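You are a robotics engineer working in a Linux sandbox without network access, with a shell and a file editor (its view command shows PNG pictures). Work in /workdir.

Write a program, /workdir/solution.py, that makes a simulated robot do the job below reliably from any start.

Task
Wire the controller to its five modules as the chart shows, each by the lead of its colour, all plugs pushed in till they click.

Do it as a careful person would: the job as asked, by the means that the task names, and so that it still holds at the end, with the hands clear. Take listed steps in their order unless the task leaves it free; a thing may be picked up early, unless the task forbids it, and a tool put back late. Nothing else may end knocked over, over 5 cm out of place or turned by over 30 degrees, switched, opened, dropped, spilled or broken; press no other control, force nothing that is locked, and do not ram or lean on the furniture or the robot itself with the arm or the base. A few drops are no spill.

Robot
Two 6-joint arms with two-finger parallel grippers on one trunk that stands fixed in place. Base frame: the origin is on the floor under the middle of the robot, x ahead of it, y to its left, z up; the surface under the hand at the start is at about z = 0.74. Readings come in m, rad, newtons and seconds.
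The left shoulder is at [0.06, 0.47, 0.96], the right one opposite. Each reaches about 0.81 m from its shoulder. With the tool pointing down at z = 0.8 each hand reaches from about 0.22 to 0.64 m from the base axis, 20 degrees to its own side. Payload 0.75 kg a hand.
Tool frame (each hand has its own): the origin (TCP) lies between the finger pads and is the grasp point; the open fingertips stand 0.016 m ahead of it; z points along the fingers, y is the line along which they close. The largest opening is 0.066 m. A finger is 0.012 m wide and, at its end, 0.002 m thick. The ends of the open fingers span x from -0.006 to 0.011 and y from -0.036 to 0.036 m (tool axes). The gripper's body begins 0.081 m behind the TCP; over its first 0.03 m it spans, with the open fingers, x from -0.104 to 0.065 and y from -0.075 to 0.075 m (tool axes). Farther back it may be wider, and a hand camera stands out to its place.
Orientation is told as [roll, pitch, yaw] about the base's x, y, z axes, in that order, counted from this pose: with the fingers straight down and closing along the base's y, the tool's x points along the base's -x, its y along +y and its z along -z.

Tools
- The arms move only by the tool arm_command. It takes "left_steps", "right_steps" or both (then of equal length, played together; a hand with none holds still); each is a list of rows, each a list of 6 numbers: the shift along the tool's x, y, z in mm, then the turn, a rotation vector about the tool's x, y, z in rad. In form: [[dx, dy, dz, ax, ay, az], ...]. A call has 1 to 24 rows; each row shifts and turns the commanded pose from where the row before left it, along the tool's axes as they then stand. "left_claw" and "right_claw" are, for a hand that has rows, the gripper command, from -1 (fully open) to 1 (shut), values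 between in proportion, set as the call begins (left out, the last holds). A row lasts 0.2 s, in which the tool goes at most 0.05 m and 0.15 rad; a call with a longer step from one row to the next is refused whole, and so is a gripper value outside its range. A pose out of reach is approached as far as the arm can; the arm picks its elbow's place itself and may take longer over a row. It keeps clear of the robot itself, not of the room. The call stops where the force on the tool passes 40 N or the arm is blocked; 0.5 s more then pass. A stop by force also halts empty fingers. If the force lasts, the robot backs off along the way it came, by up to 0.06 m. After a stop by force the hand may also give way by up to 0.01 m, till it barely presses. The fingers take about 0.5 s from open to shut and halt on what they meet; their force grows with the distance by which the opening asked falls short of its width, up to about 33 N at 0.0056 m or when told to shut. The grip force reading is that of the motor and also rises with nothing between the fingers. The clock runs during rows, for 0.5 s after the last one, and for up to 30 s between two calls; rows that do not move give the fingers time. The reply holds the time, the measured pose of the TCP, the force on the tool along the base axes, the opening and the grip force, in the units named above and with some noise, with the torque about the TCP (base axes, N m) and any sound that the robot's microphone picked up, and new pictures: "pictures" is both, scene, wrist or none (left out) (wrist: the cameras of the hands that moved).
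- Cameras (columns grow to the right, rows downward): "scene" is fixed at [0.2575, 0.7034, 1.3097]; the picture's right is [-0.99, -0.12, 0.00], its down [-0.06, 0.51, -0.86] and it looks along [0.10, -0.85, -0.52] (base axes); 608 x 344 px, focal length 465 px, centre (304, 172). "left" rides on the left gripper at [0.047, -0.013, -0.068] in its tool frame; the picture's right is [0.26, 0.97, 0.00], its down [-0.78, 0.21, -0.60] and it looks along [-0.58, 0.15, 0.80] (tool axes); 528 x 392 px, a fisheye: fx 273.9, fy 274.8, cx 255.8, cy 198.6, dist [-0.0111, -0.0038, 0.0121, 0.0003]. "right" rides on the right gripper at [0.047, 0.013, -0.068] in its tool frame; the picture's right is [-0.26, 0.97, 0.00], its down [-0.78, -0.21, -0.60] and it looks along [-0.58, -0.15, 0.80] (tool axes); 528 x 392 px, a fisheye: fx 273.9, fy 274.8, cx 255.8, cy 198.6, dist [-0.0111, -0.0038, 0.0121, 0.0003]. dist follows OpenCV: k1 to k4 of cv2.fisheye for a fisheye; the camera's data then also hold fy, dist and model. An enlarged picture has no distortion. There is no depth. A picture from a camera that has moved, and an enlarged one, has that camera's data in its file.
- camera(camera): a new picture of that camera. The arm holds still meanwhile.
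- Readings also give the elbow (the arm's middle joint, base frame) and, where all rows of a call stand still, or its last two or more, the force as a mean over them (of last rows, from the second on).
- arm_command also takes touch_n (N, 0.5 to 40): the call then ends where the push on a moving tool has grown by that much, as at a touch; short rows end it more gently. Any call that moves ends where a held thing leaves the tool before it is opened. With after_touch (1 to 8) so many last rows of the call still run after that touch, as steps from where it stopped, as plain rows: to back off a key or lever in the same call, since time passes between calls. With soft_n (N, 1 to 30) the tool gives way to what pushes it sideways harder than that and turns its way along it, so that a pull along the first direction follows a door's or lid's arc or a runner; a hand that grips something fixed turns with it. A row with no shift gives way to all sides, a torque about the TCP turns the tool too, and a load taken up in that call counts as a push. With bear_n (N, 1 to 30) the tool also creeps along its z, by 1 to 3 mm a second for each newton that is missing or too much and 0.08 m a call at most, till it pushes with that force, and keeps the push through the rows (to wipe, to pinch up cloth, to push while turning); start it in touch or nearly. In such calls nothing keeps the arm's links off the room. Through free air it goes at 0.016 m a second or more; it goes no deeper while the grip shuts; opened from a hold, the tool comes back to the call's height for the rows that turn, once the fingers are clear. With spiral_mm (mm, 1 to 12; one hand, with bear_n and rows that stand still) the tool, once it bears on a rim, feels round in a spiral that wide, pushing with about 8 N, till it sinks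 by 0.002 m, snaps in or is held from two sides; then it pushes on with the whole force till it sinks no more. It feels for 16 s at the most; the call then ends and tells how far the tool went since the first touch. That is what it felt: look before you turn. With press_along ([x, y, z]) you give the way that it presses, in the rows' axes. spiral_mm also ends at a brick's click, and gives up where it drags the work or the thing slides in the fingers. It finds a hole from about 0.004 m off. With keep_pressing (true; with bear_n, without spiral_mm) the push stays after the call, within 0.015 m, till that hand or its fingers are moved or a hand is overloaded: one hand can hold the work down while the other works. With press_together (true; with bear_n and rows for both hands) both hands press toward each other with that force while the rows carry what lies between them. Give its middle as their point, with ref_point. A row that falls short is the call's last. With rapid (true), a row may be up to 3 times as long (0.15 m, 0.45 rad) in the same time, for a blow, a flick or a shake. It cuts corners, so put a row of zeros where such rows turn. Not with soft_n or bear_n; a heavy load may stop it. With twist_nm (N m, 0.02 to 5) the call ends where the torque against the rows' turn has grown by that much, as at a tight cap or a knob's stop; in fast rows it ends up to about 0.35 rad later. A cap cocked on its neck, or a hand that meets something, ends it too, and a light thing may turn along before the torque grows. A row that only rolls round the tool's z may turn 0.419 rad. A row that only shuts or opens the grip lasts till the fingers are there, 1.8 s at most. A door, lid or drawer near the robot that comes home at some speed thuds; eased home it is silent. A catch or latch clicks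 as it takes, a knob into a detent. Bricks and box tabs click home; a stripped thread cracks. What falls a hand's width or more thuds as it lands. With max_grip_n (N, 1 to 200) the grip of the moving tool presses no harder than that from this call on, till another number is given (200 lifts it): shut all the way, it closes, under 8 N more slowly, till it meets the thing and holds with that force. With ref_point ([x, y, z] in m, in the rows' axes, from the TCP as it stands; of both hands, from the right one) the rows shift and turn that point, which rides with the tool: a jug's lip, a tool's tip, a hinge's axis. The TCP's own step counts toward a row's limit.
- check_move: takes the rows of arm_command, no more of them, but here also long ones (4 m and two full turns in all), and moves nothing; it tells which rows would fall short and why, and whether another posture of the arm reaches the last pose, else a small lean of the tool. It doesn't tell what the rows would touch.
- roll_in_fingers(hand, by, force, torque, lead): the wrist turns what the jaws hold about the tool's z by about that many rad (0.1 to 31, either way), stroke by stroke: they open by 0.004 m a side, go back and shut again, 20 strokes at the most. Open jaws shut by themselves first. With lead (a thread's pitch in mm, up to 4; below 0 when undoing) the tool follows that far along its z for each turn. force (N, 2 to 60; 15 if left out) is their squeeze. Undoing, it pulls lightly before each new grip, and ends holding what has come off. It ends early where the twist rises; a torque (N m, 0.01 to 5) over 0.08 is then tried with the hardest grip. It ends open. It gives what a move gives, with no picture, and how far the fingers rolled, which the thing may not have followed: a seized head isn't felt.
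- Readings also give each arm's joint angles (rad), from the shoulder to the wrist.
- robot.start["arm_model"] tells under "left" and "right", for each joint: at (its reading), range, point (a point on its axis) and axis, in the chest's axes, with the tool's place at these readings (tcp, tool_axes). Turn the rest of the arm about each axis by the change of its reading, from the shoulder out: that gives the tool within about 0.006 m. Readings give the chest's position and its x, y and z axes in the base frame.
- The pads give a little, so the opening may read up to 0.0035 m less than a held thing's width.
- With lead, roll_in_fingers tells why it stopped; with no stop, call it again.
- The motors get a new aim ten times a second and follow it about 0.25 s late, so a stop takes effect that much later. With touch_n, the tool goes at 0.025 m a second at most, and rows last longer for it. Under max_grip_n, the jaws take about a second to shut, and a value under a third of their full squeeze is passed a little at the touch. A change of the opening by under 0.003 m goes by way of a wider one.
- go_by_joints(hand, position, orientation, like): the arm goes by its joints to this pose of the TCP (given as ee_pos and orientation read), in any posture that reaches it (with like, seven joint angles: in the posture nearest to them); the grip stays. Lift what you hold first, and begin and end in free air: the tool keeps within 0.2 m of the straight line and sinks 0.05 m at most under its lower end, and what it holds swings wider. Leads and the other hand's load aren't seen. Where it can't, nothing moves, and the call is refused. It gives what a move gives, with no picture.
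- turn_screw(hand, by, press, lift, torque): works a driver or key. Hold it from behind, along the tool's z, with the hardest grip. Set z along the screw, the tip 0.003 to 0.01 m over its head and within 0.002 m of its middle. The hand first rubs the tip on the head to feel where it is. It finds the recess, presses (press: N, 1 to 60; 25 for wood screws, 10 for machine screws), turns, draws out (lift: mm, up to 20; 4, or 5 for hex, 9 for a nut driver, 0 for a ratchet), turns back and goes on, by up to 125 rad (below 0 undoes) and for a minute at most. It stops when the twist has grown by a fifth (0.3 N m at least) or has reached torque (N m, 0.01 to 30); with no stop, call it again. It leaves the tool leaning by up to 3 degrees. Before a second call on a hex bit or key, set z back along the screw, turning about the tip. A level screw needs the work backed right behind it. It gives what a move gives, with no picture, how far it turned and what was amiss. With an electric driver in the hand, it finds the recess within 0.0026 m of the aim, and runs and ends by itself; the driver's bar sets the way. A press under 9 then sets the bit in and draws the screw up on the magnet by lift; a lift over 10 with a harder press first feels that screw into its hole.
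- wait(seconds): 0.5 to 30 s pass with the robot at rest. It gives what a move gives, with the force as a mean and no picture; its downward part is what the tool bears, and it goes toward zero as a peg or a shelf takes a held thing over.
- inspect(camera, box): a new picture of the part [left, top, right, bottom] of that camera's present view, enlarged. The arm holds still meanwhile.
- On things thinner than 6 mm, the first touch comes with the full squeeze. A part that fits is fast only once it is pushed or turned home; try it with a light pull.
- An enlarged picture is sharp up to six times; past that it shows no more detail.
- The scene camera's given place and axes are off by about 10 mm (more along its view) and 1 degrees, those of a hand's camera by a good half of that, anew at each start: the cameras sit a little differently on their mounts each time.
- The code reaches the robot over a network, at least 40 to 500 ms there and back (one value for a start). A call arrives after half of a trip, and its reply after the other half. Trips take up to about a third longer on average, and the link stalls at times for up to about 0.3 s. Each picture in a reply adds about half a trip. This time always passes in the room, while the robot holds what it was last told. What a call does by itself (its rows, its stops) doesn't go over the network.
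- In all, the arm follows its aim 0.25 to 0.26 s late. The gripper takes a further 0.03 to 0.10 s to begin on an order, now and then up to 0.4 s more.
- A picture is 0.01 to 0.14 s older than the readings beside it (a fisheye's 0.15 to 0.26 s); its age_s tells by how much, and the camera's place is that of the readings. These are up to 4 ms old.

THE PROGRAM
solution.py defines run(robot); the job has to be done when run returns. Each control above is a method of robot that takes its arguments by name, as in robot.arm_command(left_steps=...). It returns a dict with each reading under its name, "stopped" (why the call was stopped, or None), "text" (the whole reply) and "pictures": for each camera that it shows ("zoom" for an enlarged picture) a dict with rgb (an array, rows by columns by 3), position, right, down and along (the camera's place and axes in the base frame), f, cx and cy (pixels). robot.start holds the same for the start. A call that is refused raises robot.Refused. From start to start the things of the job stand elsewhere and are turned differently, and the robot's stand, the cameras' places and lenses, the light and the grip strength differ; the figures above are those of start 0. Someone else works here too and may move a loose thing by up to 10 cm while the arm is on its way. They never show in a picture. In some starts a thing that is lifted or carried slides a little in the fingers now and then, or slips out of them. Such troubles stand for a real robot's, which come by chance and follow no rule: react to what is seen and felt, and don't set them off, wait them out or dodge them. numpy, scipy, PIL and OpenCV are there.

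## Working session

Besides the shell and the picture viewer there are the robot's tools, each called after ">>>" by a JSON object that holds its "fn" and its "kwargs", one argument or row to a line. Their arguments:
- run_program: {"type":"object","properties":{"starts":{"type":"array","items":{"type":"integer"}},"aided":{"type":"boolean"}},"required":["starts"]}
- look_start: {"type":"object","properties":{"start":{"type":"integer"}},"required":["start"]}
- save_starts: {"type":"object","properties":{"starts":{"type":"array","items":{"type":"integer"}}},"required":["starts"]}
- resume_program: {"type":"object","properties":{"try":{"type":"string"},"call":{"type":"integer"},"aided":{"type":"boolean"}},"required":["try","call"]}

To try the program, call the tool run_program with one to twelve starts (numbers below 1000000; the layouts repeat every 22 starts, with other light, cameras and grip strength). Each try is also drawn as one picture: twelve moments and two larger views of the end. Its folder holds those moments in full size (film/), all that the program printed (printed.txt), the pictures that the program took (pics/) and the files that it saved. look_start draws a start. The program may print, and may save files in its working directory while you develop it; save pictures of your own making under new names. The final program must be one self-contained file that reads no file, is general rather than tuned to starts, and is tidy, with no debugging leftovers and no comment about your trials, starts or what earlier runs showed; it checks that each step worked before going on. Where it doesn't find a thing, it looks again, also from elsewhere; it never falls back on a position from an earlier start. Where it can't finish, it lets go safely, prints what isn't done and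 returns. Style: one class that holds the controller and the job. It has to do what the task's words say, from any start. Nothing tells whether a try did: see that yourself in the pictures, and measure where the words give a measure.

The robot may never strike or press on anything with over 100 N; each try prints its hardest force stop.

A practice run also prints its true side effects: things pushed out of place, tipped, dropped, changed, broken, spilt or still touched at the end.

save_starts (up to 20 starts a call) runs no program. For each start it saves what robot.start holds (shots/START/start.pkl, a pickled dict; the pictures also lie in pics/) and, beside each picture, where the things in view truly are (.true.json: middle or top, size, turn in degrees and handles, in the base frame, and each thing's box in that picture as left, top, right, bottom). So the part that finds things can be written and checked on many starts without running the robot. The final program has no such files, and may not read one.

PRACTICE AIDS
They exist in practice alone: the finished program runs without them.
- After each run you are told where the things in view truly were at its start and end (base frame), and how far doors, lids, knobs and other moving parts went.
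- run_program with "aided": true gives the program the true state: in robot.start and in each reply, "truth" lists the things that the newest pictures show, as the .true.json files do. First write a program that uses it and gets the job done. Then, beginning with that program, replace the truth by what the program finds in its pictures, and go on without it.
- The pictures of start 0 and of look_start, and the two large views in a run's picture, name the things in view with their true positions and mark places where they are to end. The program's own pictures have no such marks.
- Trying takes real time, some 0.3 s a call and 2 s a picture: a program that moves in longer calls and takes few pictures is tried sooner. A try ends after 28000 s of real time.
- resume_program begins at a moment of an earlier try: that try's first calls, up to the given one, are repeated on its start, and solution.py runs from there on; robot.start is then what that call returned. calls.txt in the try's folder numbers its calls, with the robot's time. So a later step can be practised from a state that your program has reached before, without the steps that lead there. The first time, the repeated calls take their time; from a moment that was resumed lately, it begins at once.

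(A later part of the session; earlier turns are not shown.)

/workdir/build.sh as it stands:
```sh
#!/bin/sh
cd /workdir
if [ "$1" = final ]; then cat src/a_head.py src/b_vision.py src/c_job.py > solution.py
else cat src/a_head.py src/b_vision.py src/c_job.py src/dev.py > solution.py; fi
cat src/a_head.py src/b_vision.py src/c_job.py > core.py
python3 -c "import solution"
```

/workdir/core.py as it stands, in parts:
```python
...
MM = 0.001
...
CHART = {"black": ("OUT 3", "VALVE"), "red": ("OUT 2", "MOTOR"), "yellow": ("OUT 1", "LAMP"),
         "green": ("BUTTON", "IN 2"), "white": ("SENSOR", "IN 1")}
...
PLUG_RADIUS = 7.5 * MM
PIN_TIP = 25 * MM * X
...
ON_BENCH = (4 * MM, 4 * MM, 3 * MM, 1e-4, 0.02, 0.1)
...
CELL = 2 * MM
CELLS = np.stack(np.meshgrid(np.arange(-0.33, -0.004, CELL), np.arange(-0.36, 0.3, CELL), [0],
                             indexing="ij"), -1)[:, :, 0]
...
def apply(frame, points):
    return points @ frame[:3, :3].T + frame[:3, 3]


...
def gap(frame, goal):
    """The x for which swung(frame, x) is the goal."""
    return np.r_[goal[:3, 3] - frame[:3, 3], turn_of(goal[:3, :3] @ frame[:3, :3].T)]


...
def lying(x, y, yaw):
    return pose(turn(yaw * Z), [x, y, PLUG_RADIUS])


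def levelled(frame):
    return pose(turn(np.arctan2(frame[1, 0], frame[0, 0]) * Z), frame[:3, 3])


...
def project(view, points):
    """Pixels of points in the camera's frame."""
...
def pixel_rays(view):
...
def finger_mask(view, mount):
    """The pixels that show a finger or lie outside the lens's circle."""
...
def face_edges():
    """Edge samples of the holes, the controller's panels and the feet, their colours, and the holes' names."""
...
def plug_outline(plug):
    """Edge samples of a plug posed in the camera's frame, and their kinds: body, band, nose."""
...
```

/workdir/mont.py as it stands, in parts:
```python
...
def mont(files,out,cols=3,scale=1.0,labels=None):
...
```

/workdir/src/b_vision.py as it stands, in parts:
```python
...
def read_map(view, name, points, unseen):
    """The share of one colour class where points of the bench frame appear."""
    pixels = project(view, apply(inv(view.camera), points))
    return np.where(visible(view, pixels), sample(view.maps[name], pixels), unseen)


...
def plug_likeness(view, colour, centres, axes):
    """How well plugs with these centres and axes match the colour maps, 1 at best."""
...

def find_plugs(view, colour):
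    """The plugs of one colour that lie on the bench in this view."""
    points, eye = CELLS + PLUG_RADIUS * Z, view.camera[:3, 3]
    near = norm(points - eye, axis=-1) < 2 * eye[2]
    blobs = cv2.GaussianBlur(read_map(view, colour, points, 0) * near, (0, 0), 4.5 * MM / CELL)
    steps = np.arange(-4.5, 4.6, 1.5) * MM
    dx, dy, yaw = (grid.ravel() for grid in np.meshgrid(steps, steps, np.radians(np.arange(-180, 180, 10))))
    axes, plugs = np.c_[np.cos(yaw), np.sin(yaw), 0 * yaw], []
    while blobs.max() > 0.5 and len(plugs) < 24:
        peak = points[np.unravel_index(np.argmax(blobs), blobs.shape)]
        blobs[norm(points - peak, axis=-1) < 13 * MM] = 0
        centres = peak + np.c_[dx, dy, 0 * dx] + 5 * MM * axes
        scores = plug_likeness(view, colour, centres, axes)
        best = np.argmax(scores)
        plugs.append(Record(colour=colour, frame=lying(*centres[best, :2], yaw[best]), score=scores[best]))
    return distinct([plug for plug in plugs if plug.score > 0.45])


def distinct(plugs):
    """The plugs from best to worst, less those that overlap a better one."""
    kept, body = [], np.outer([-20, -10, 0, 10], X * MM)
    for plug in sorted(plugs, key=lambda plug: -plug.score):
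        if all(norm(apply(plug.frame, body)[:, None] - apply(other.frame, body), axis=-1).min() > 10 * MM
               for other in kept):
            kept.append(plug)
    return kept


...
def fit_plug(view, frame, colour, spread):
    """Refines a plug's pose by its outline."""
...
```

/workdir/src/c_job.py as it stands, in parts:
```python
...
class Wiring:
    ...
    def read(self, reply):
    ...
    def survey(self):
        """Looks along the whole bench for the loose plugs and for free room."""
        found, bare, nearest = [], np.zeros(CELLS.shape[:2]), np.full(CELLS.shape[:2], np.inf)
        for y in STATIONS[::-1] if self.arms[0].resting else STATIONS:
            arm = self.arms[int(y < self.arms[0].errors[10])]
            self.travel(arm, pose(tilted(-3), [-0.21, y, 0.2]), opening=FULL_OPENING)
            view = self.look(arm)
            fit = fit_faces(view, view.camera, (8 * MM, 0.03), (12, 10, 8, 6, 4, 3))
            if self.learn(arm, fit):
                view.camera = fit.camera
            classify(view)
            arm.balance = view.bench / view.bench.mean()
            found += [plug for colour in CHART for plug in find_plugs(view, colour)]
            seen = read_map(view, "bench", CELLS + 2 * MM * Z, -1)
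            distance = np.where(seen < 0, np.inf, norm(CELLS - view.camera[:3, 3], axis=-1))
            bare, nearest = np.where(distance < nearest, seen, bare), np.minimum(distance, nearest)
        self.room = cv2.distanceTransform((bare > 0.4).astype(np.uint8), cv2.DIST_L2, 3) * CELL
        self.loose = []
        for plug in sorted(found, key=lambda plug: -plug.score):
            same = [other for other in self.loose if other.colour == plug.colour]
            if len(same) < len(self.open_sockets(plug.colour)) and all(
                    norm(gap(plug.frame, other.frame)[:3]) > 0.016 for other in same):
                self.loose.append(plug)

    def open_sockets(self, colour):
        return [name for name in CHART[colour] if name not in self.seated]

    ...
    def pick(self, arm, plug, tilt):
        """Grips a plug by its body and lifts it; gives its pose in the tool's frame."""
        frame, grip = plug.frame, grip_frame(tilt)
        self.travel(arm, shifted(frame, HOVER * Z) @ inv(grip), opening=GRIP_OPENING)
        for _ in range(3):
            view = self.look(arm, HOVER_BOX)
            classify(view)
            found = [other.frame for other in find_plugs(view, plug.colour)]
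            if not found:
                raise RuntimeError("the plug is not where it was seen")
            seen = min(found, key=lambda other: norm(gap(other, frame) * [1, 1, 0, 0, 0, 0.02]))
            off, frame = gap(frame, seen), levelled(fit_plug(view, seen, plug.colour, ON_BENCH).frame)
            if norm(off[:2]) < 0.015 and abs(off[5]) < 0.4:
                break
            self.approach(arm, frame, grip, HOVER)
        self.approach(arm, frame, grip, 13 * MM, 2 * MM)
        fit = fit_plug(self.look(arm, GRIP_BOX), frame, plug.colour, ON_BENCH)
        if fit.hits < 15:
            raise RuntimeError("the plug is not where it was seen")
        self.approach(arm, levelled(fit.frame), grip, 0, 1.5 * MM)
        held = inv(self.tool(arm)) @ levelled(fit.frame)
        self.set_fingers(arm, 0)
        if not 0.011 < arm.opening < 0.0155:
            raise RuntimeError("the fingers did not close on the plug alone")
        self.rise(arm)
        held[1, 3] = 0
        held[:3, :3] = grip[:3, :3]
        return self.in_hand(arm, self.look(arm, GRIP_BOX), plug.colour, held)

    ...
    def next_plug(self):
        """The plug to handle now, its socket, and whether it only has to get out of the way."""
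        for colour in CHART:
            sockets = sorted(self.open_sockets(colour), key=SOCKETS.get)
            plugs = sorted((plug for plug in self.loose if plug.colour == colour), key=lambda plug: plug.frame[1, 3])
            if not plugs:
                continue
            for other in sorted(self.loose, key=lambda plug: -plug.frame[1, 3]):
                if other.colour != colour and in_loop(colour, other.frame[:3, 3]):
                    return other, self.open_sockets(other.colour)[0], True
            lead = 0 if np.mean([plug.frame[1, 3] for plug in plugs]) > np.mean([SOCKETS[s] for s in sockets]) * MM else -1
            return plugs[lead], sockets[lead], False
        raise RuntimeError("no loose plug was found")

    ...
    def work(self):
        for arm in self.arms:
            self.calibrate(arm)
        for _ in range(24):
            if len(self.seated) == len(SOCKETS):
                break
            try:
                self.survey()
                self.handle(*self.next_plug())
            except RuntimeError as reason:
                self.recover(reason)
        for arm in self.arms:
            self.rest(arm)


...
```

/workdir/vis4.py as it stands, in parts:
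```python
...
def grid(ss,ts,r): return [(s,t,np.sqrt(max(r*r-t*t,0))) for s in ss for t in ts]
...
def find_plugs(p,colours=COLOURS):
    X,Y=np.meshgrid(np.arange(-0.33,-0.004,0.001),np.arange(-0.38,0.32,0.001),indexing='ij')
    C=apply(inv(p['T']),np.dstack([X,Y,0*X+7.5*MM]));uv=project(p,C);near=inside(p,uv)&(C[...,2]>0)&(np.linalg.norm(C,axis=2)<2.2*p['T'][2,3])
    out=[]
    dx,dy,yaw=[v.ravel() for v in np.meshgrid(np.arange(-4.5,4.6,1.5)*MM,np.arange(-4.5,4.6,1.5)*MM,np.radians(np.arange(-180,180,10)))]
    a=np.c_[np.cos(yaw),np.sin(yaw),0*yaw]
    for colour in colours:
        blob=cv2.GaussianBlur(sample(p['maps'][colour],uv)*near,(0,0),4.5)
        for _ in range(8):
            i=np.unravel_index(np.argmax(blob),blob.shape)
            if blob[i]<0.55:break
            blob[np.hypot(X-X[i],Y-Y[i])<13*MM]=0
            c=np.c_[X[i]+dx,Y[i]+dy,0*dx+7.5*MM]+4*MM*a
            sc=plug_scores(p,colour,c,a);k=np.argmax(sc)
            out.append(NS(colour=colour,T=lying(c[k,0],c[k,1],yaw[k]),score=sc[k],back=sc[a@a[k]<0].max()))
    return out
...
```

View /workdir/tmp/m.png

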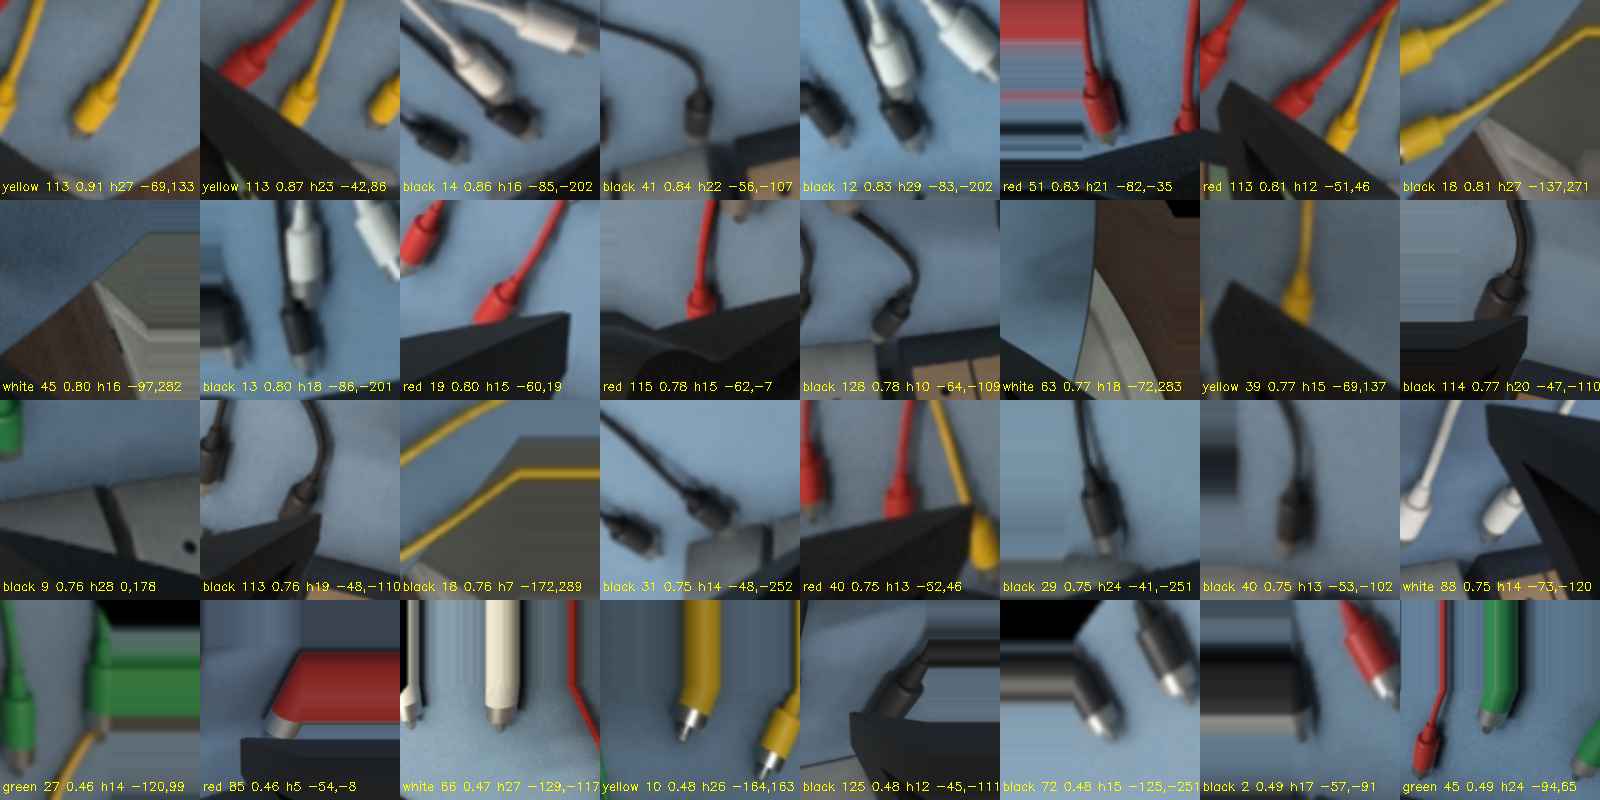

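```bash
cd /workdir && python3 - <<'E'
s=open('src/b_vision.py').read()
a=s.index('def find_plugs');b=s.index('def distinct')
s=s[:a]+'''def find_plugs(view, colour):
    """The plugs of one colour that lie on the bench in this view, scored by their colours and their outline."""
    points, eye = CELLS + PLUG_RADIUS * Z, view.camera[:3, 3]
    near = norm(points - eye, axis=-1) < 2 * eye[2]
    blobs = cv2.GaussianBlur(read_map(view, colour, points, 0) * near, (0, 0), 4.5 * MM / CELL)
    blobs *= cv2.GaussianBlur(read_map(view, "bench", points, 0.5), (0, 0), 20 * MM / CELL) > 0.2
    steps = np.arange(-4.5, 4.6, 1.5) * MM
    dx, dy, yaw = (grid.ravel() for grid in np.meshgrid(steps, steps, np.radians(np.arange(-180, 180, 10))))
    axes, guesses = np.c_[np.cos(yaw), np.sin(yaw), 0 * yaw], []
    while blobs.max() > 0.5 and len(guesses) < 24:
        peak = points[np.unravel_index(np.argmax(blobs), blobs.shape)]
        blobs[norm(points - peak, axis=-1) < 13 * MM] = 0
        centres = peak + np.c_[dx, dy, 0 * dx] + 5 * MM * axes
        scores = plug_likeness(view, colour, centres, axes)
        best = np.argmax(scores)
        guesses.append((scores[best], lying(*centres[best, :2], yaw[best])))
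    plugs = []
    for likeness, frame in guesses:
        if likeness > 0.55:
            fit = fit_plug(view, frame, colour, ON_BENCH)
            plugs.append(Record(colour=colour, frame=levelled(fit.frame), score=(likeness + fit.hits / 50) / 2))
    return distinct([plug for plug in plugs if plug.score > 0.5])


'''+s[b:]
open('src/b_vision.py','w').write(s)
s=open('src/c_job.py').read()
s=s.replace('''            off, frame = gap(frame, seen), levelled(fit_plug(view, seen, plug.colour, ON_BENCH).frame)
''','''            off, frame = gap(frame, seen), seen
''')
s=s.replace('''        for plug in sorted(found, key=lambda plug: -plug.score):
            same = [other for other in self.loose if other.colour == plug.colour]
            if len(same) < len(self.open_sockets(plug.colour)) and all(
                    norm(gap(plug.frame, other.frame)[:3]) > 0.016 for other in same):
                self.loose.append(plug)
''','''        for colour in CHART:
            self.loose += distinct([plug for plug in found if plug.colour == colour])[:len(self.open_sockets(colour))]
''')
s=s.replace("found += [plug for colour in CHART for plug in find_plugs(view, colour)]","found += [plug for colour in CHART if self.open_sockets(colour) for plug in find_plugs(view, colour)]")
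s=s.replace("range(24):","range(8):")
open('src/c_job.py','w').write(s)
E
sh build.sh; python3 t20.py
```

```text
1.3215555636088054
black good [0.52 0.6  0.72 0.89] [21.   23.79 33.6  44.5 ] 94 bad [(0.7, 29), (0.68, 27), (0.66, 27), (0.66, 34), (0.64, 29), (0.64, 30), (0.62, 24), (0.61, 33), (0.61, 29), (0.61, 34)]
red good [0.53 0.63 0.82 0.97] [15.  31.  36.7 48. ] 178 bad [(0.62, 21), (0.54, 23), (0.54, 15), (0.52, 22), (0.51, 15)]
yellow good [0.61 0.62 0.73 0.95] [21.   27.16 36.   47.  ] 119 bad [(0.73, 27), (0.53, 15), (0.5, 14)]
green good [0.52 0.7  0.86 1.01] [23.  34.  45.2 52. ] 143 bad []
white good [0.53 0.68 0.79 0.94] [22.  30.2 37.  48. ] 141 bad [(0.65, 27), (0.58, 25), (0.56, 17), (0.56, 18), (0.51, 13)]
```

>>> {"fn": "run_program", "kwargs": {
  "starts": [18]
}}

```text
start 18: the program ran to its end; ended at 716 s after 398 calls; force stops 0; side effects: none; picture: runs/013_start18/film.png
truly, at the start (base frame, m): green lead middle [0.303, 0.22, 0.743]; green plug middle [0.418, 0.209, 0.747], turned -109.0 degrees; green plug middle [0.4, 0.157, 0.747], turned -109.0 degrees; white lead middle [0.353, -0.033, 0.743]; white plug middle [0.467, -0.022, 0.747], turned -98.0 degrees; white plug middle [0.46, -0.075, 0.747], turned -98.0 degrees; black lead middle [0.282, -0.177, 0.743]; black plug middle [0.38, -0.118, 0.747], turned -72.0 degrees; black plug middle [0.397, -0.169, 0.747], turned -72.0 degrees; yellow lead middle [0.3, 0.345, 0.743]; yellow plug middle [0.414, 0.331, 0.747], turned -110.0 degrees; yellow plug middle [0.396, 0.28, 0.747], turned -110.0 degrees; red lead middle [0.355, 0.101, 0.743]; red plug middle [0.469, 0.085, 0.747], turned -112.0 degrees; red plug middle [0.449, 0.034, 0.747], turned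 -112.0 degrees; top cover middle [0.433, -0.305, 0.747], turned -90.0 degrees
truly, at the end (base frame, m): green lead middle [0.303, 0.22, 0.743]; green plug middle [0.418, 0.209, 0.747], turned -109.0 degrees; green plug middle [0.4, 0.157, 0.747], turned -109.0 degrees; white lead middle [0.331, -0.026, 0.754]; white plug middle [0.274, 0.087, 0.748], turned -143.0 degrees; white plug middle [0.437, -0.116, 0.748], turned 44.0 degrees; black lead middle [0.375, -0.012, 0.774]; black plug middle [0.508, 0.01, 0.782], turned -90.0 degrees; black plug middle [0.412, -0.072, 0.755], turned 155.0 degrees; yellow lead middle [0.3, 0.345, 0.743]; yellow plug middle [0.414, 0.331, 0.747], turned -110.0 degrees; yellow plug middle [0.396, 0.28, 0.747], turned -110.0 degrees; red lead middle [0.355, 0.101, 0.743]; red plug middle [0.469, 0.085, 0.747], turned -112.0 degrees; red plug middle [0.449, 0.034, 0.747], turned -112.0 degrees; lamp core middle [0.343, -0.405, 0.752], turned -90.0 degrees
seated 1 {'snap': 1} 1171s
```

```bash
cd /workdir && cat runs/013_start18/log.txt | cut -c1-260
```

```text
[7 8s v3]    learn left True 249 1.0 [  0.1 -36.8  -0.9] [ 2.5 -0.3 -1.8]
[14 20s v6]    learn right True 204 1.0 [-10.4 -31.6   2.4] [ 3.6  1.  -1.6]
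[16 23s v7]    learn right False 59 1.0 [ 1.5 -1.9 -1. ] [-0.4 -0.2 -0.6]
[23 37s v10] SURVEY b(-144,-202,8 yaw 18)0.93 b(-128,-254,8 yaw 18)0.91 g(-122,67,7 yaw -20)1.03 g(-105,117,7 yaw -20)1.03 r(-74,-56,7 yaw -21)0.99 r(-54,-6,7 yaw -21)0.97 w(-55,-112,8 yaw -9)0.95 w(-63,-166,8 yaw -8)0.95 y(-127,190,7 yaw -21)1.01 y(-108,240,7
[23 37s v10] HANDLE white (-55,-112,8 yaw -9) SENSOR True
[23 37s v10]   pick right 20
[27 46s v11]    approach (-54,-110,10 yaw -8) 0.013000000000000001 [np.int64(48), np.int64(53), np.int64(20), np.int64(13), np.int64(21), np.int64(12)]
[29 48s v12]    approach (-54,-109,10 yaw -8) 0 [np.int64(52)]
[33 52s v12]    move off [-2.2 -1.  -5.8] tries 4
[34 54s v12]    closed 0.0
[34 54s v12] SETBACK the fingers did not close on the plug alone
[45 73s v16] SURVEY b(-125,-259,7 yaw 18)0.91 b(-142,-207,7 yaw 18)0.91 g(-122,67,7 yaw -20)1.03 g(-105,118,7 yaw -20)1.02 r(-74,-56,7 yaw -21)0.97 r(-54,-6,7 yaw -21)0.95 w(-54,-110,7 yaw -5)0.98 w(-62,-166,7 yaw -8)0.95 y(-126,190,7 yaw -20)1.01 y(-107,240,7
[45 73s v16] HANDLE white (-54,-110,7 yaw -5) SENSOR True
[45 73s v16]   pick right 20
[49 82s v17]    approach (-54,-109,9 yaw -7) 0.013000000000000001 [np.int64(48), np.int64(53), np.int64(53), np.int64(20)]
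[53 87s v17]    move off [-0.4 -2.5 -1.4] tries 4
[54 87s v18]    approach (-54,-108,10 yaw -7) 0 [np.int64(52)]
[57 90s v18]    closed 0.0133
[59 92s v19]    held [-1.6  0.1 14.4] tilt 20.1 [np.int64(28), np.int64(28), np.int64(28)]
[59 92s v19]   lay (-260,-10,8 yaw 90)
[73 119s v23] SURVEY b(-142,-207,7 yaw 18)0.93 b(-126,-259,8 yaw 18)0.90 g(-122,67,7 yaw -20)1.03 g(-105,118,7 yaw -20)1.03 r(-74,-56,7 yaw -21)0.99 r(-54,-6,7 yaw -21)0.94 w(-251,-7,8 yaw 126)1.01 w(-69,-179,7 yaw -24)0.96 y(-126,189,7 yaw -20)1.01 y(-108,240
[73 119s v23] HANDLE black (-142,-207,7 yaw 18) OUT 3 False
[73 119s v23]   pick right 20
[77 128s v24]    approach (-139,-208,8 yaw 17) 0.013000000000000001 [np.int64(51), np.int64(51), np.int64(52), np.int64(14)]
[79 130s v25]    approach (-140,-207,9 yaw 17) 0 [np.int64(53)]
[82 134s v25]    closed 0.0133
[84 135s v26]    held [-1.4  0.  12. ] tilt 19.3 [np.int64(34), np.int64(34), np.int64(34)]
[87 138s v27]    held [-1.4  0.  12. ] tilt 19.0 [np.int64(34), np.int64(34), np.int64(34)]
[91 143s v27]    move off [-0.3 -0.3  2.3] tries 4
[92 143s v28]    held [-1.4  0.1 12.1] tilt 19.2 [np.int64(26), np.int64(26), np.int64(26)]
[96 147s v28]    move off [ 0.2 -0.4  1. ] tries 4
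[97 147s v29]    held [-1.4  0.1 12.1] tilt 19.1 [np.int64(26), np.int64(26), np.int64(26)]
[97 147s v29]    line 27 r line_up tip [-28.5  -0.8  -2. ] corr [-0.5 -0.8 -1.8] 26 0.9 12 roll 12
[97 147s v29]    line 28 r line_up tip [-6.1 -0.2 -2.4] corr [-1.  -1.4 -2. ] 25 0.71 12 roll 12
[97 147s v29]    line 29 r line_up tip [-6.5  0.8 -0.8] corr [-1.2 -1.6 -1.7] 25 0.68 12 roll 12
[100 167s v30]    held [-0.9 -0.1 13.6] tilt 21.5 [np.int64(30), np.int64(30), np.int64(29)]
[104 172s v30]    move off [-9.5  4.  -7.9] tries 4
[105 172s v31]    held [-1.3 -0.1 14.3] tilt 22.4 [np.int64(27), np.int64(27), np.int64(26)]
[110 176s v32]    held [-0.8 -0.1 13.6] tilt 21.8 [np.int64(27), np.int64(26), np.int64(27)]
[112 178s v33]    held [-0.8 -0.1 13.6] tilt 21.9 [np.int64(26), np.int64(26), np.int64(26)]
[112 178s v33]    line 30 r line_up tip [ 4.2 -8.4 -2.5] corr [-0.1 -2.4 -2.3] 23 0.7 2 roll 12
[112 178s v33]    line 31 r line_up tip [ 4.3 -1.8  7.5] corr [-0.3 -0.4 -2.7] 28 0.49 None roll 12
[112 178s v33]    line 32 r line_up tip [-6.9 -1.1  1.9] corr [-0.9 -1.6 -2.1] 27 0.61 10 roll 12
[112 178s v33]    line 33 r line_up tip [-5.7 -0.3  0.2] corr [-1.  -1.6 -2.3] 29 0.66 12 roll 12
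[113 184s v33] HEARD snap
[113 184s v33] STOP stopped in row 3 (right hand): it sank and bears again, or is held from two sides; the commanded pose is now t ['the right tool went since the first touch: [0.0088, -0.0007, -0.001]']
[124 204s v37] SURVEY b(-121,-267,8 yaw -50)0.91 g(-123,67,7 yaw -20)1.03 g(-105,118,7 yaw -20)1.02 r(-74,-56,7 yaw -21)0.98 r(-54,-6,7 yaw -21)0.96 w(-71,-182,8 yaw -30)0.97 w(-251,-5,8 yaw 137)0.97 y(-126,190,7 yaw -20)1.01 y(-108,240,7 yaw -21)0.99
[124 204s v37] HANDLE black (-121,-267,8 yaw -50) VALVE False
[124 204s v37]   pick right 20
[128 212s v38]    approach (-118,-267,9 yaw -50) 0.013000000000000001 [np.int64(52), np.int64(52)]
[130 214s v39]    approach (-119,-267,9 yaw -50) 0 [np.int64(52)]
[134 219s v39]    closed 0.0133
[136 220s v40]    held [-1.5  0.  13. ] tilt 19.5 [np.int64(33), np.int64(33), np.int64(33)]
[139 224s v41]    held [-1.5  0.  13. ] tilt 19.1 [np.int64(26), np.int64(26), np.int64(26)]
[144 228s v42]    held [-1.5  0.  13. ] tilt 19.0 [np.int64(26), np.int64(26), np.int64(26)]
[147 231s v43]    held [-1.5  0.  13. ] tilt 19.0 [np.int64(26), np.int64(26), np.int64(26)]
[147 231s v43]    line 41 r line_up tip [-28.5  -1.   -1.5] corr [-0.5 -1.1 -2. ] 12 0.71 12 roll 0
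[147 231s v43]    line 42 r line_up tip [-4.6 -0.1 -1.4] corr [ 0.4 -1.6 -3.3] 22 0.85 12 roll 0
[147 231s v43]    line 43 r line_up tip [-4.9 -0.   0.5] corr [ 0.8 -1.3 -3.2] 22 0.85 12 roll 0
[148 247s v43] STOP stopped in row 3 (right hand): the arm was blocked; the commanded pose is now the measured one ['the right tool went since the first touch: [0.0015, -0.0007, 0.0043]']
[150 248s v44]    held [-1.5 -0.2 14.3] tilt 21.5 [np.int64(26), np.int64(26), np.int64(26)]
[155 253s v45]    held [-1.3 -0.1 14.2] tilt 22.6 [np.int64(26), np.int64(26), np.int64(26)]
[157 254s v46]    held [-1.2 -0.  14. ] tilt 23.1 [np.int64(26), np.int64(25), np.int64(26)]
[157 254s v46]    line 44 r line_up tip [-20.7  18.4  21.7] corr [-0.7 -0.2 -0.5] 15 0.71 None roll 0
[157 254s v46]    line 45 r line_up tip [-4.4 -2.  -2.6] corr [ 0.5 -1.3 -2.9] 25 0.96 12 roll 0
[157 254s v46]    line 46 r line_up tip [-5.5  0.3 -0.5] corr [ 1.  -1.2 -3.2] 25 0.89 12 roll 0
[160 274s v47]    held [-1.5 -0.1 14.7] tilt 22.3 [np.int64(26), np.int64(26), np.int64(27)]
[164 278s v47]    move off [0.1 1.4 1.2] tries 4
[165 278s v48]    held [-1.3 -0.  14.5] tilt 22.4 [np.int64(26), np.int64(25), np.int64(26)]
[170 283s v49]    held [-1.3 -0.  14.4] tilt 22.5 [np.int64(26), np.int64(25), np.int64(26)]
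[173 285s v50]    held [-1.3 -0.  14.4] tilt 22.6 [np.int64(26), np.int64(25), np.int64(26)]
[173 285s v50]    line 47 r line_up tip [ 2.9 -7.6  6.8] corr [-0.8 -0.9 -1.2] 17 0.68 None roll 0
[173 285s v50]    line 48 r line_up tip [-4.4 -2.1 -2.7] corr [ 0.9 -1.2 -3.1] 25 0.93 12 roll 0
[173 285s v50]    line 49 r line_up tip [-6.1 -1.3 -0.2] corr [ 0.8 -1.5 -2.9] 27 0.9 12 roll 0
[173 285s v50]    line 50 r line_up tip [-5.9  0.5 -0.1] corr [ 0.9 -1.3 -3.2] 25 0.89 12 roll 0
[175 305s v50] SETBACK the plug did not click
[188 326s v54] SURVEY b(-77,-163,8 yaw -18)0.87 g(-122,67,7 yaw -19)1.03 g(-105,118,7 yaw -20)1.02 r(-74,-56,7 yaw -21)0.97 r(-54,-6,7 yaw -21)0.96 w(-73,-186,7 yaw -38)0.98 w(-251,-5,8 yaw 135)0.96 y(-126,190,7 yaw -21)0.99 y(-108,240,7 yaw -20)0.99
[188 326s v54] HANDLE black (-77,-163,8 yaw -18) VALVE False
[188 326s v54]   pick right 20
[192 336s v55]    approach (-72,-163,6 yaw -29) 0.013000000000000001 [np.int64(28)]
[195 338s v56]    approach (-71,-164,6 yaw -27) 0 [np.int64(32)]
[199 342s v56]    move off [ -4.4  -3.5 -12.3] tries 4
[200 344s v56]    closed 0.0133
[202 345s v57]    held [-1.8 -0.4 25.4] tilt 21.3 [np.int64(12), np.int64(11), np.int64(19)]
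[206 350s v58]    held [-0.7 -0.5 22.3] tilt 20.8 [np.int64(13), np.int64(15), np.int64(11)]
[210 354s v58]    move off [0.3 0.1 1.2] tries 4
[211 354s v59]    held [ 0.1 -0.4 20.3] tilt 21.4 [np.int64(13), np.int64(18), np.int64(13)]
[213 356s v60]    held [ 0.7 -0.1 15.6] tilt 18.7 [np.int64(29), np.int64(28), np.int64(13)]
[216 358s v61]    held [ 1.1  0.  14.7] tilt 18.3 [np.int64(28), np.int64(27), np.int64(28)]
[216 358s v61]    line 58 r line_up tip [-27.8  -2.1   1.8] corr [ 1.1 -0.2 -2. ] 18 0.86 12 roll 0
[216 358s v61]    line 59 r line_up tip [-8.1 -1.2 -0.7] corr [ 0.7 -1.2 -2.9] 23 0.77 10 roll 0
[216 358s v61]    line 60 r line_up tip [-9.5  0.3  6.7] corr [-0.2 -1.2 -1.8] 15 0.5 3 roll 0
[216 358s v61]    line 61 r line_up tip [-5.9 -0.3 -0.5] corr [ 0.2 -1.4 -3.1] 24 0.89 12 roll 0
[217 373s v61] STOP stopped in row 3 (right hand): it sank and bears again, or is held from two sides; the commanded pose is now t ['the right tool went since the first touch: [0.018, 0.0006, 0.0189]']
[219 374s v62]    held [ 0.7 -0.1 15.5] tilt 20.3 [np.int64(17), np.int64(16), np.int64(7)]
[223 378s v62]    move off [0.4 0.1 1. ] tries 4
[224 378s v63]    held [ 2.7  0.  14.7] tilt 20.8 [np.int64(13), np.int64(18), np.int64(13)]
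[227 380s v64]    held [-0.4  0.3 16.5] tilt 19.7 [np.int64(16), np.int64(12), np.int64(17)]
[229 382s v65]    held [-0.1  0.4 16.1] tilt 20.6 [np.int64(14), np.int64(15), np.int64(14)]
[229 382s v65]    line 62 r line_up tip [-1.8 20.2 23.4] corr [-1.   0.8 -1. ] 12 0.31 None roll 0
[229 382s v65]    line 63 r line_up tip [-7.2 -2.8 -3.5] corr [ 0.3 -1.4 -3.4] 23 0.85 12 roll 0
[229 382s v65]    line 64 r line_up tip [-1.8 -0.7  0.3] corr [ 0.4 -1.4 -3.1] 24 0.8 12 roll 0
[229 382s v65]    line 65 r line_up tip [-6.8 -0.1 -0.7] corr [ 0.3 -1.3 -2.9] 24 0.86 12 roll 0
[232 403s v66]    held [-0.1  0.7 16.6] tilt 20.6 [np.int64(18), np.int64(17), np.int64(13)]
[236 408s v66]    move off [0.7 0.7 1.6] tries 4
[237 408s v67]    held [-0.   0.7 16.1] tilt 20.2 [np.int64(12), np.int64(10), np.int64(11)]
[241 412s v67]    move off [-0.7 -0.9 -1.2] tries 4
[242 412s v68]    held [-3.   0.9 18. ] tilt 20.2 [np.int64(12), np.int64(12), np.int64(16)]
[245 414s v69]    held [-3.7  0.8 17.9] tilt 20.2 [np.int64(11), np.int64(9), np.int64(10)]
[245 414s v69]    line 66 r line_up tip [ 21.8 -14.8   7.9] corr [-2.1 -2.2 -2.3] 32 1.0 4 roll 0
[245 414s v69]    line 67 r line_up tip [-5.   0.2 -1.9] corr [ 0.4 -1.3 -2.7] 23 0.85 12 roll 0
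[245 414s v69]    line 68 r line_up tip [-1.6  1.3  0.1] corr [ 0.5 -1.4 -3.3] 23 0.82 12 roll 0
[245 414s v69]    line 69 r line_up tip [-5.3 -0.3  0.4] corr [ 0.4 -1.4 -2.7] 23 0.82 12 roll 0
[247 436s v69] SETBACK the plug did not click
[260 458s v73] SURVEY b(-91,-173,9 yaw -16)0.87 g(-122,67,7 yaw -20)1.03 g(-105,118,7 yaw -20)1.03 r(-74,-56,7 yaw -21)0.98 r(-54,-6,7 yaw -21)0.94 w(-86,-207,7 yaw -48)0.99 w(-249,-2,8 yaw 131)0.97 y(-126,189,7 yaw -21)1.00 y(-107,240,7 yaw -21)0.98
[260 458s v73] HANDLE black (-91,-173,9 yaw -16) VALVE False
[260 458s v73]   pick right 20
[264 468s v74]    approach (-85,-175,8 yaw -17) 0.013000000000000001 [np.int64(44), np.int64(44)]
[266 469s v75]    approach (-84,-175,8 yaw -17) 0 [np.int64(43)]
[269 473s v75]    closed 0.0133
[271 474s v76]    held [-1.6 -0.3 13.4] tilt 21.2 [np.int64(26), np.int64(26), np.int64(26)]
[274 477s v77]    held [-1.3 -0.3 13. ] tilt 22.0 [np.int64(26), np.int64(26), np.int64(26)]
[279 482s v78]    held [-1.2 -0.2 12.7] tilt 22.6 [np.int64(26), np.int64(26), np.int64(26)]
[279 482s v78]    line 77 r line_up tip [-28.2  -2.2  -5.9] corr [-0.4 -0.8 -1.9] 12 0.71 12 roll 0
[279 482s v78]    line 78 r line_up tip [-5.1  0.1 -0.8] corr [ 0.8 -1.5 -3.1] 24 0.89 12 roll 0
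[280 497s v78] STOP stopped in row 3 (right hand): the arm was blocked; the commanded pose is now the measured one ['the right tool went since the first touch: [0.0008, -0.0005, 0.0029]']
[282 498s v79]    held [-1.1 -0.2 13.2] tilt 24.5 [np.int64(26), np.int64(26), np.int64(26)]
[286 503s v79]    move off [-0.5 -0.6 -1.1] tries 4
[287 503s v80]    held [-1.3 -0.3 13.6] tilt 24.0 [np.int64(24), np.int64(22), np.int64(26)]
[287 503s v80]    line 79 r line_up tip [-18.3  14.   22.6] corr [-0.5 -0.7 -0.9] 20 0.59 2 roll 0
[287 503s v80]    line 80 r line_up tip [-3.6  0.4 -0.7] corr [ 0.9 -1.  -3. ] 26 0.9 12 roll 0
[290 523s v81]    held [-1.6 -0.3 14.2] tilt 24.0 [np.int64(25), np.int64(23), np.int64(27)]
[294 527s v81]    move off [-0.3 -0.1  1.1] tries 4
[295 527s v82]    held [-1.3 -0.3 13.8] tilt 24.4 [np.int64(26), np.int64(24), np.int64(26)]
[300 532s v83]    held [-1.6 -0.3 14.3] tilt 23.6 [np.int64(24), np.int64(23), np.int64(26)]
[300 532s v83]    line 81 r line_up tip [ 5.3 -7.5  7.1] corr [-0.6 -0.6 -1.5] 18 0.78 1 roll 0
[300 532s v83]    line 82 r line_up tip [-4.5 -0.6 -2. ] corr [ 0.7 -1.3 -2.9] 24 0.89 12 roll 0
[300 532s v83]    line 83 r line_up tip [-5.4 -0.3 -0.2] corr [ 0.9 -1.2 -3.4] 24 0.83 12 roll 0
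[302 552s v83] SETBACK the plug did not click
[315 574s v87] SURVEY b(-97,-170,7 yaw -2)0.85 g(-122,67,7 yaw -20)1.03 g(-105,118,7 yaw -20)1.03 r(-74,-56,7 yaw -21)0.96 r(-54,-6,7 yaw -21)0.95 w(-248,-1,8 yaw 126)1.01 w(-86,-208,7 yaw -42)0.99 y(-126,190,7 yaw -21)1.02 y(-107,240,7 yaw -20)1.00
[315 574s v87] HANDLE black (-97,-170,7 yaw -2) VALVE False
[315 574s v87]   pick right 20
[319 583s v88]    approach (-93,-170,8 yaw -4) 0.013000000000000001 [np.int64(49), np.int64(26)]
[321 584s v89]    approach (-93,-170,8 yaw -3) 0 [np.int64(46)]
[324 588s v89]    closed 0.0136
[326 590s v90]    held [-2.  -0.3 12. ] tilt 21.2 [np.int64(27), np.int64(27), np.int64(26)]
[329 592s v91]    held [-1.6 -0.1 11.4] tilt 22.0 [np.int64(25), np.int64(25), np.int64(25)]
[333 597s v91]    move off [0.1 1.4 1.4] tries 4
[334 597s v92]    held [-1.4 -0.  11.1] tilt 22.5 [np.int64(25), np.int64(25), np.int64(25)]
[336 598s v93]    held [-1.4  0.  10.9] tilt 22.9 [np.int64(25), np.int64(24), np.int64(25)]
[336 598s v93]    line 91 r line_up tip [-29.4  -1.3  -3.1] corr [-0.4 -0.9 -1.7] 12 0.71 12 roll 0
[336 598s v93]    line 92 r line_up tip [-5.1 -1.6 -2.1] corr [ 0.7 -1.3 -2.8] 22 0.92 12 roll 0
[336 598s v93]    line 93 r line_up tip [-6.3  1.  -0. ] corr [ 0.8 -1.2 -3.1] 23 0.88 12 roll 0
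[339 618s v94]    held [ 2.7  0.3 10.3] tilt 23.5 [np.int64(11), np.int64(16), np.int64(10)]
[343 623s v94]    move off [-7.   6.3  0.9] tries 4
[344 623s v95]    held [4.4 0.5 7.9] tilt 22.8 [np.int64(16), np.int64(17), np.int64(15)]
[348 627s v95]    move off [-0.4 -0.8 -0.8] tries 4
[349 627s v96]    held [5.7 0.9 6.1] tilt 22.3 [np.int64(13), np.int64(14), np.int64(13)]
[352 630s v97]    held [5.8 1.  5.8] tilt 22.1 [np.int64(13), np.int64(11), np.int64(13)]
[352 630s v97]    line 94 r line_up tip [ 1.5 -8.5 17.9] corr [-1.7 -1.7 -1.4] 24 0.73 None roll 0
[352 630s v97]    line 95 r line_up tip [-0.8 -5.9  0.6] corr [-0.7 -1.1 -1.4] 14 0.64 1 roll 0
[352 630s v97]    line 96 r line_up tip [-6.2  1.1  0.6] corr [ 0.5 -1.2 -3.1] 24 0.86 12 roll 0
[352 630s v97]    line 97 r line_up tip [-6.1  0.7  0.4] corr [ 0.3 -1.2 -3.2] 23 0.85 12 roll 0
[353 644s v97] STOP stopped in row 3 (right hand): it sank and bears again, or is held from two sides; the commanded pose is now t ['the right tool went since the first touch: [0.0134, 0.0049, 0.0103]']
[355 645s v98]    in hand failed [np.int64(7), np.int64(1), np.int64(9)] 0.0133
[355 645s v98] SETBACK the plug is not in the hand
[368 667s v102] SURVEY b(-89,-125,8 yaw -99)0.79 g(-123,67,7 yaw -20)1.03 g(-105,118,7 yaw -20)1.03 r(-74,-56,7 yaw -21)0.96 r(-54,-6,7 yaw -22)0.96 w(-249,-2,8 yaw 125)1.01 w(-86,-207,7 yaw -47)0.99 y(-126,190,7 yaw -21)1.01 y(-108,240,7 yaw -21)1.00
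[368 667s v102] HANDLE black (-89,-125,8 yaw -99) VALVE False
[368 667s v102]   pick left 20
[371 674s v103]    approach (-91,-129,6 yaw -81) 0.013000000000000001 [np.int64(35), np.int64(34), np.int64(16), np.int64(11)]
[374 677s v104]    approach (-89,-128,8 yaw -86) 0 [np.int64(26)]
[377 681s v104]    closed 0.0136
[379 683s v105]    held [-1.8  0.5 13.5] tilt 19.9 [np.int64(12), np.int64(12), np.int64(12)]
[382 688s v106]    held [-2.4  1.  14.6] tilt 20.7 [np.int64(12), np.int64(12), np.int64(13)]
[386 692s v106]    move off [-0.7 -0.5 -0.9] tries 4
[387 692s v107]    held [-2.3  1.1 14.4] tilt 21.4 [np.int64(14), np.int64(12), np.int64(13)]
[387 692s v107]    line 106 l line_up tip [-25.9  -1.8  -0.2] corr [ 0.5 -0.9 -1.9] 17 0.89 9 roll -24
[387 692s v107]    line 107 l line_up tip [-5.9  0.2  0.2] corr [-0.  -1.1 -2.4] 20 0.83 10 roll -24
[388 702s v107] STOP stopped in row 3 (left hand): it sank and bears again, or is held from two sides; the commanded pose is now th ['the left tool went since the first touch: [0.0085, -0.0054, -0.0013]']
[390 704s v108]    held [-7.9  1.1 15.9] tilt 22.3 [np.int64(4), np.int64(9), np.int64(10)]
[393 706s v109]    in hand failed [np.int64(9), np.int64(8), np.int64(8)] 0.0133
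[393 706s v109] SETBACK the plug is not in the hand
[398 716s v109] END ['OUT 3'] {'snap': 1} 1171s real, 72s cpu
```

View /workdir/runs/013_start18/film.png

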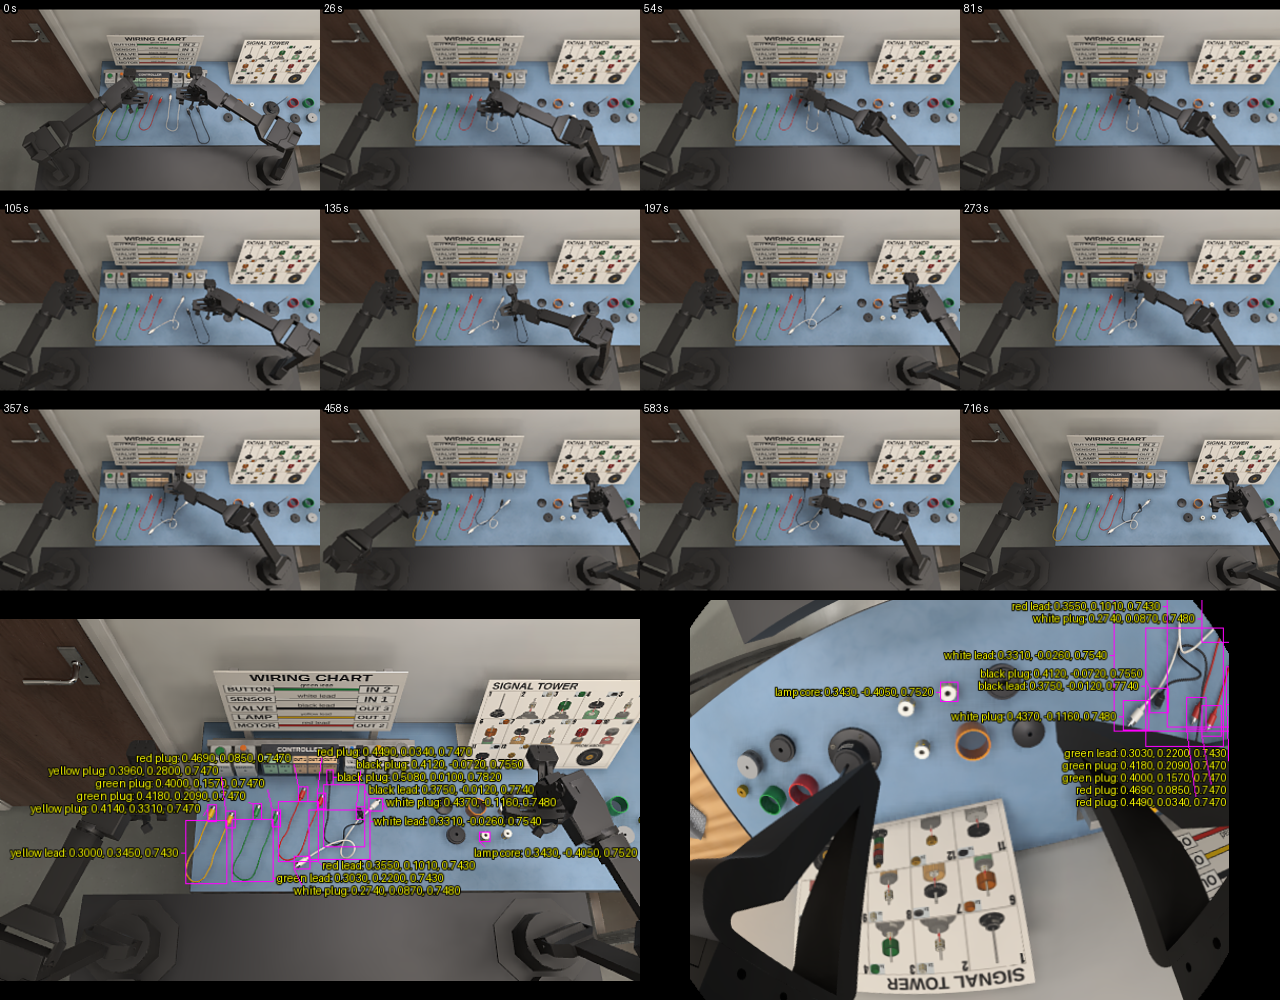

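```bash
cd /workdir && cat > sv.py <<'E'
# python3 sv.py run n1,n2,... [cols] [scale] [raw]
import sys,pickle,glob,mont,numpy as np,cv2
from core import *
def load(run):
    d=glob.glob(f'runs/{run}*')[0];return pickle.load(open(d+'/views.pkl','rb'))
def revive(v):
    v=Record(**v.__dict__);v.rgb=v.rgb.astype(np.float32);v.rays=pixel_rays(v);v.hidden=finger_mask(v,v.mount);return v
def draw(v,raw=False):
    im=np.ascontiguousarray(v.rgb[:,:,::-1]).astype(np.uint8)
    if raw: return im
    plugs=[n for n in v.notes if n[0]=='plug']
    if 'survey' not in v.tag: plugs=sorted(plugs,key=lambda n:-n[2])[:1]
    else: plugs=[n for n in plugs if n[2]>25]
    for n in plugs:
        seen=inv(n[4])@n[1]
        for p,o in zip(project(v,plug_outline(seen)[0][:,0]),n[3]): cv2.circle(im,tuple(int(x) for x in np.round(p)),1 if 'survey' not in v.tag else 0,(0,255,0) if o else (0,0,255),-1)
        p=project(v,apply(seen,PIN_TIP));cv2.drawMarker(im,tuple(int(x) for x in np.round(p)),(255,0,255),0,7)
    for n in [n for n in v.notes if n[0]=='faces'][-1:]:
        for p,o in zip(project(v,apply(inv(n[1]),face_edges()[0][:,0])),n[3]):
            if abs(p).max()<2000: cv2.circle(im,tuple(int(x) for x in np.round(p)),1 if 'survey' not in v.tag else 0,(255,255,0) if o else (0,0,255),-1)
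    return im
if __name__=='__main__':
    V,arms=load(sys.argv[1]);ns=[]
    for t in sys.argv[2].split(','):
        a=t.split('-');ns+=list(range(int(a[0]),int(a[-1])+1))
    cols=int(sys.argv[3]) if len(sys.argv)>3 else 4;sc=float(sys.argv[4]) if len(sys.argv)>4 else 0.8
    mont.mont([np.ascontiguousarray(draw(V[n-1],len(sys.argv)>5)[::-1,::-1]) for n in ns],'tmp/m.png',cols,sc,[V[n-1].tag for n in ns])
E
python3 sv.py 013 11,12,29,30,33,41,43,44,46,47,57,62
```

```text
(no output)
```

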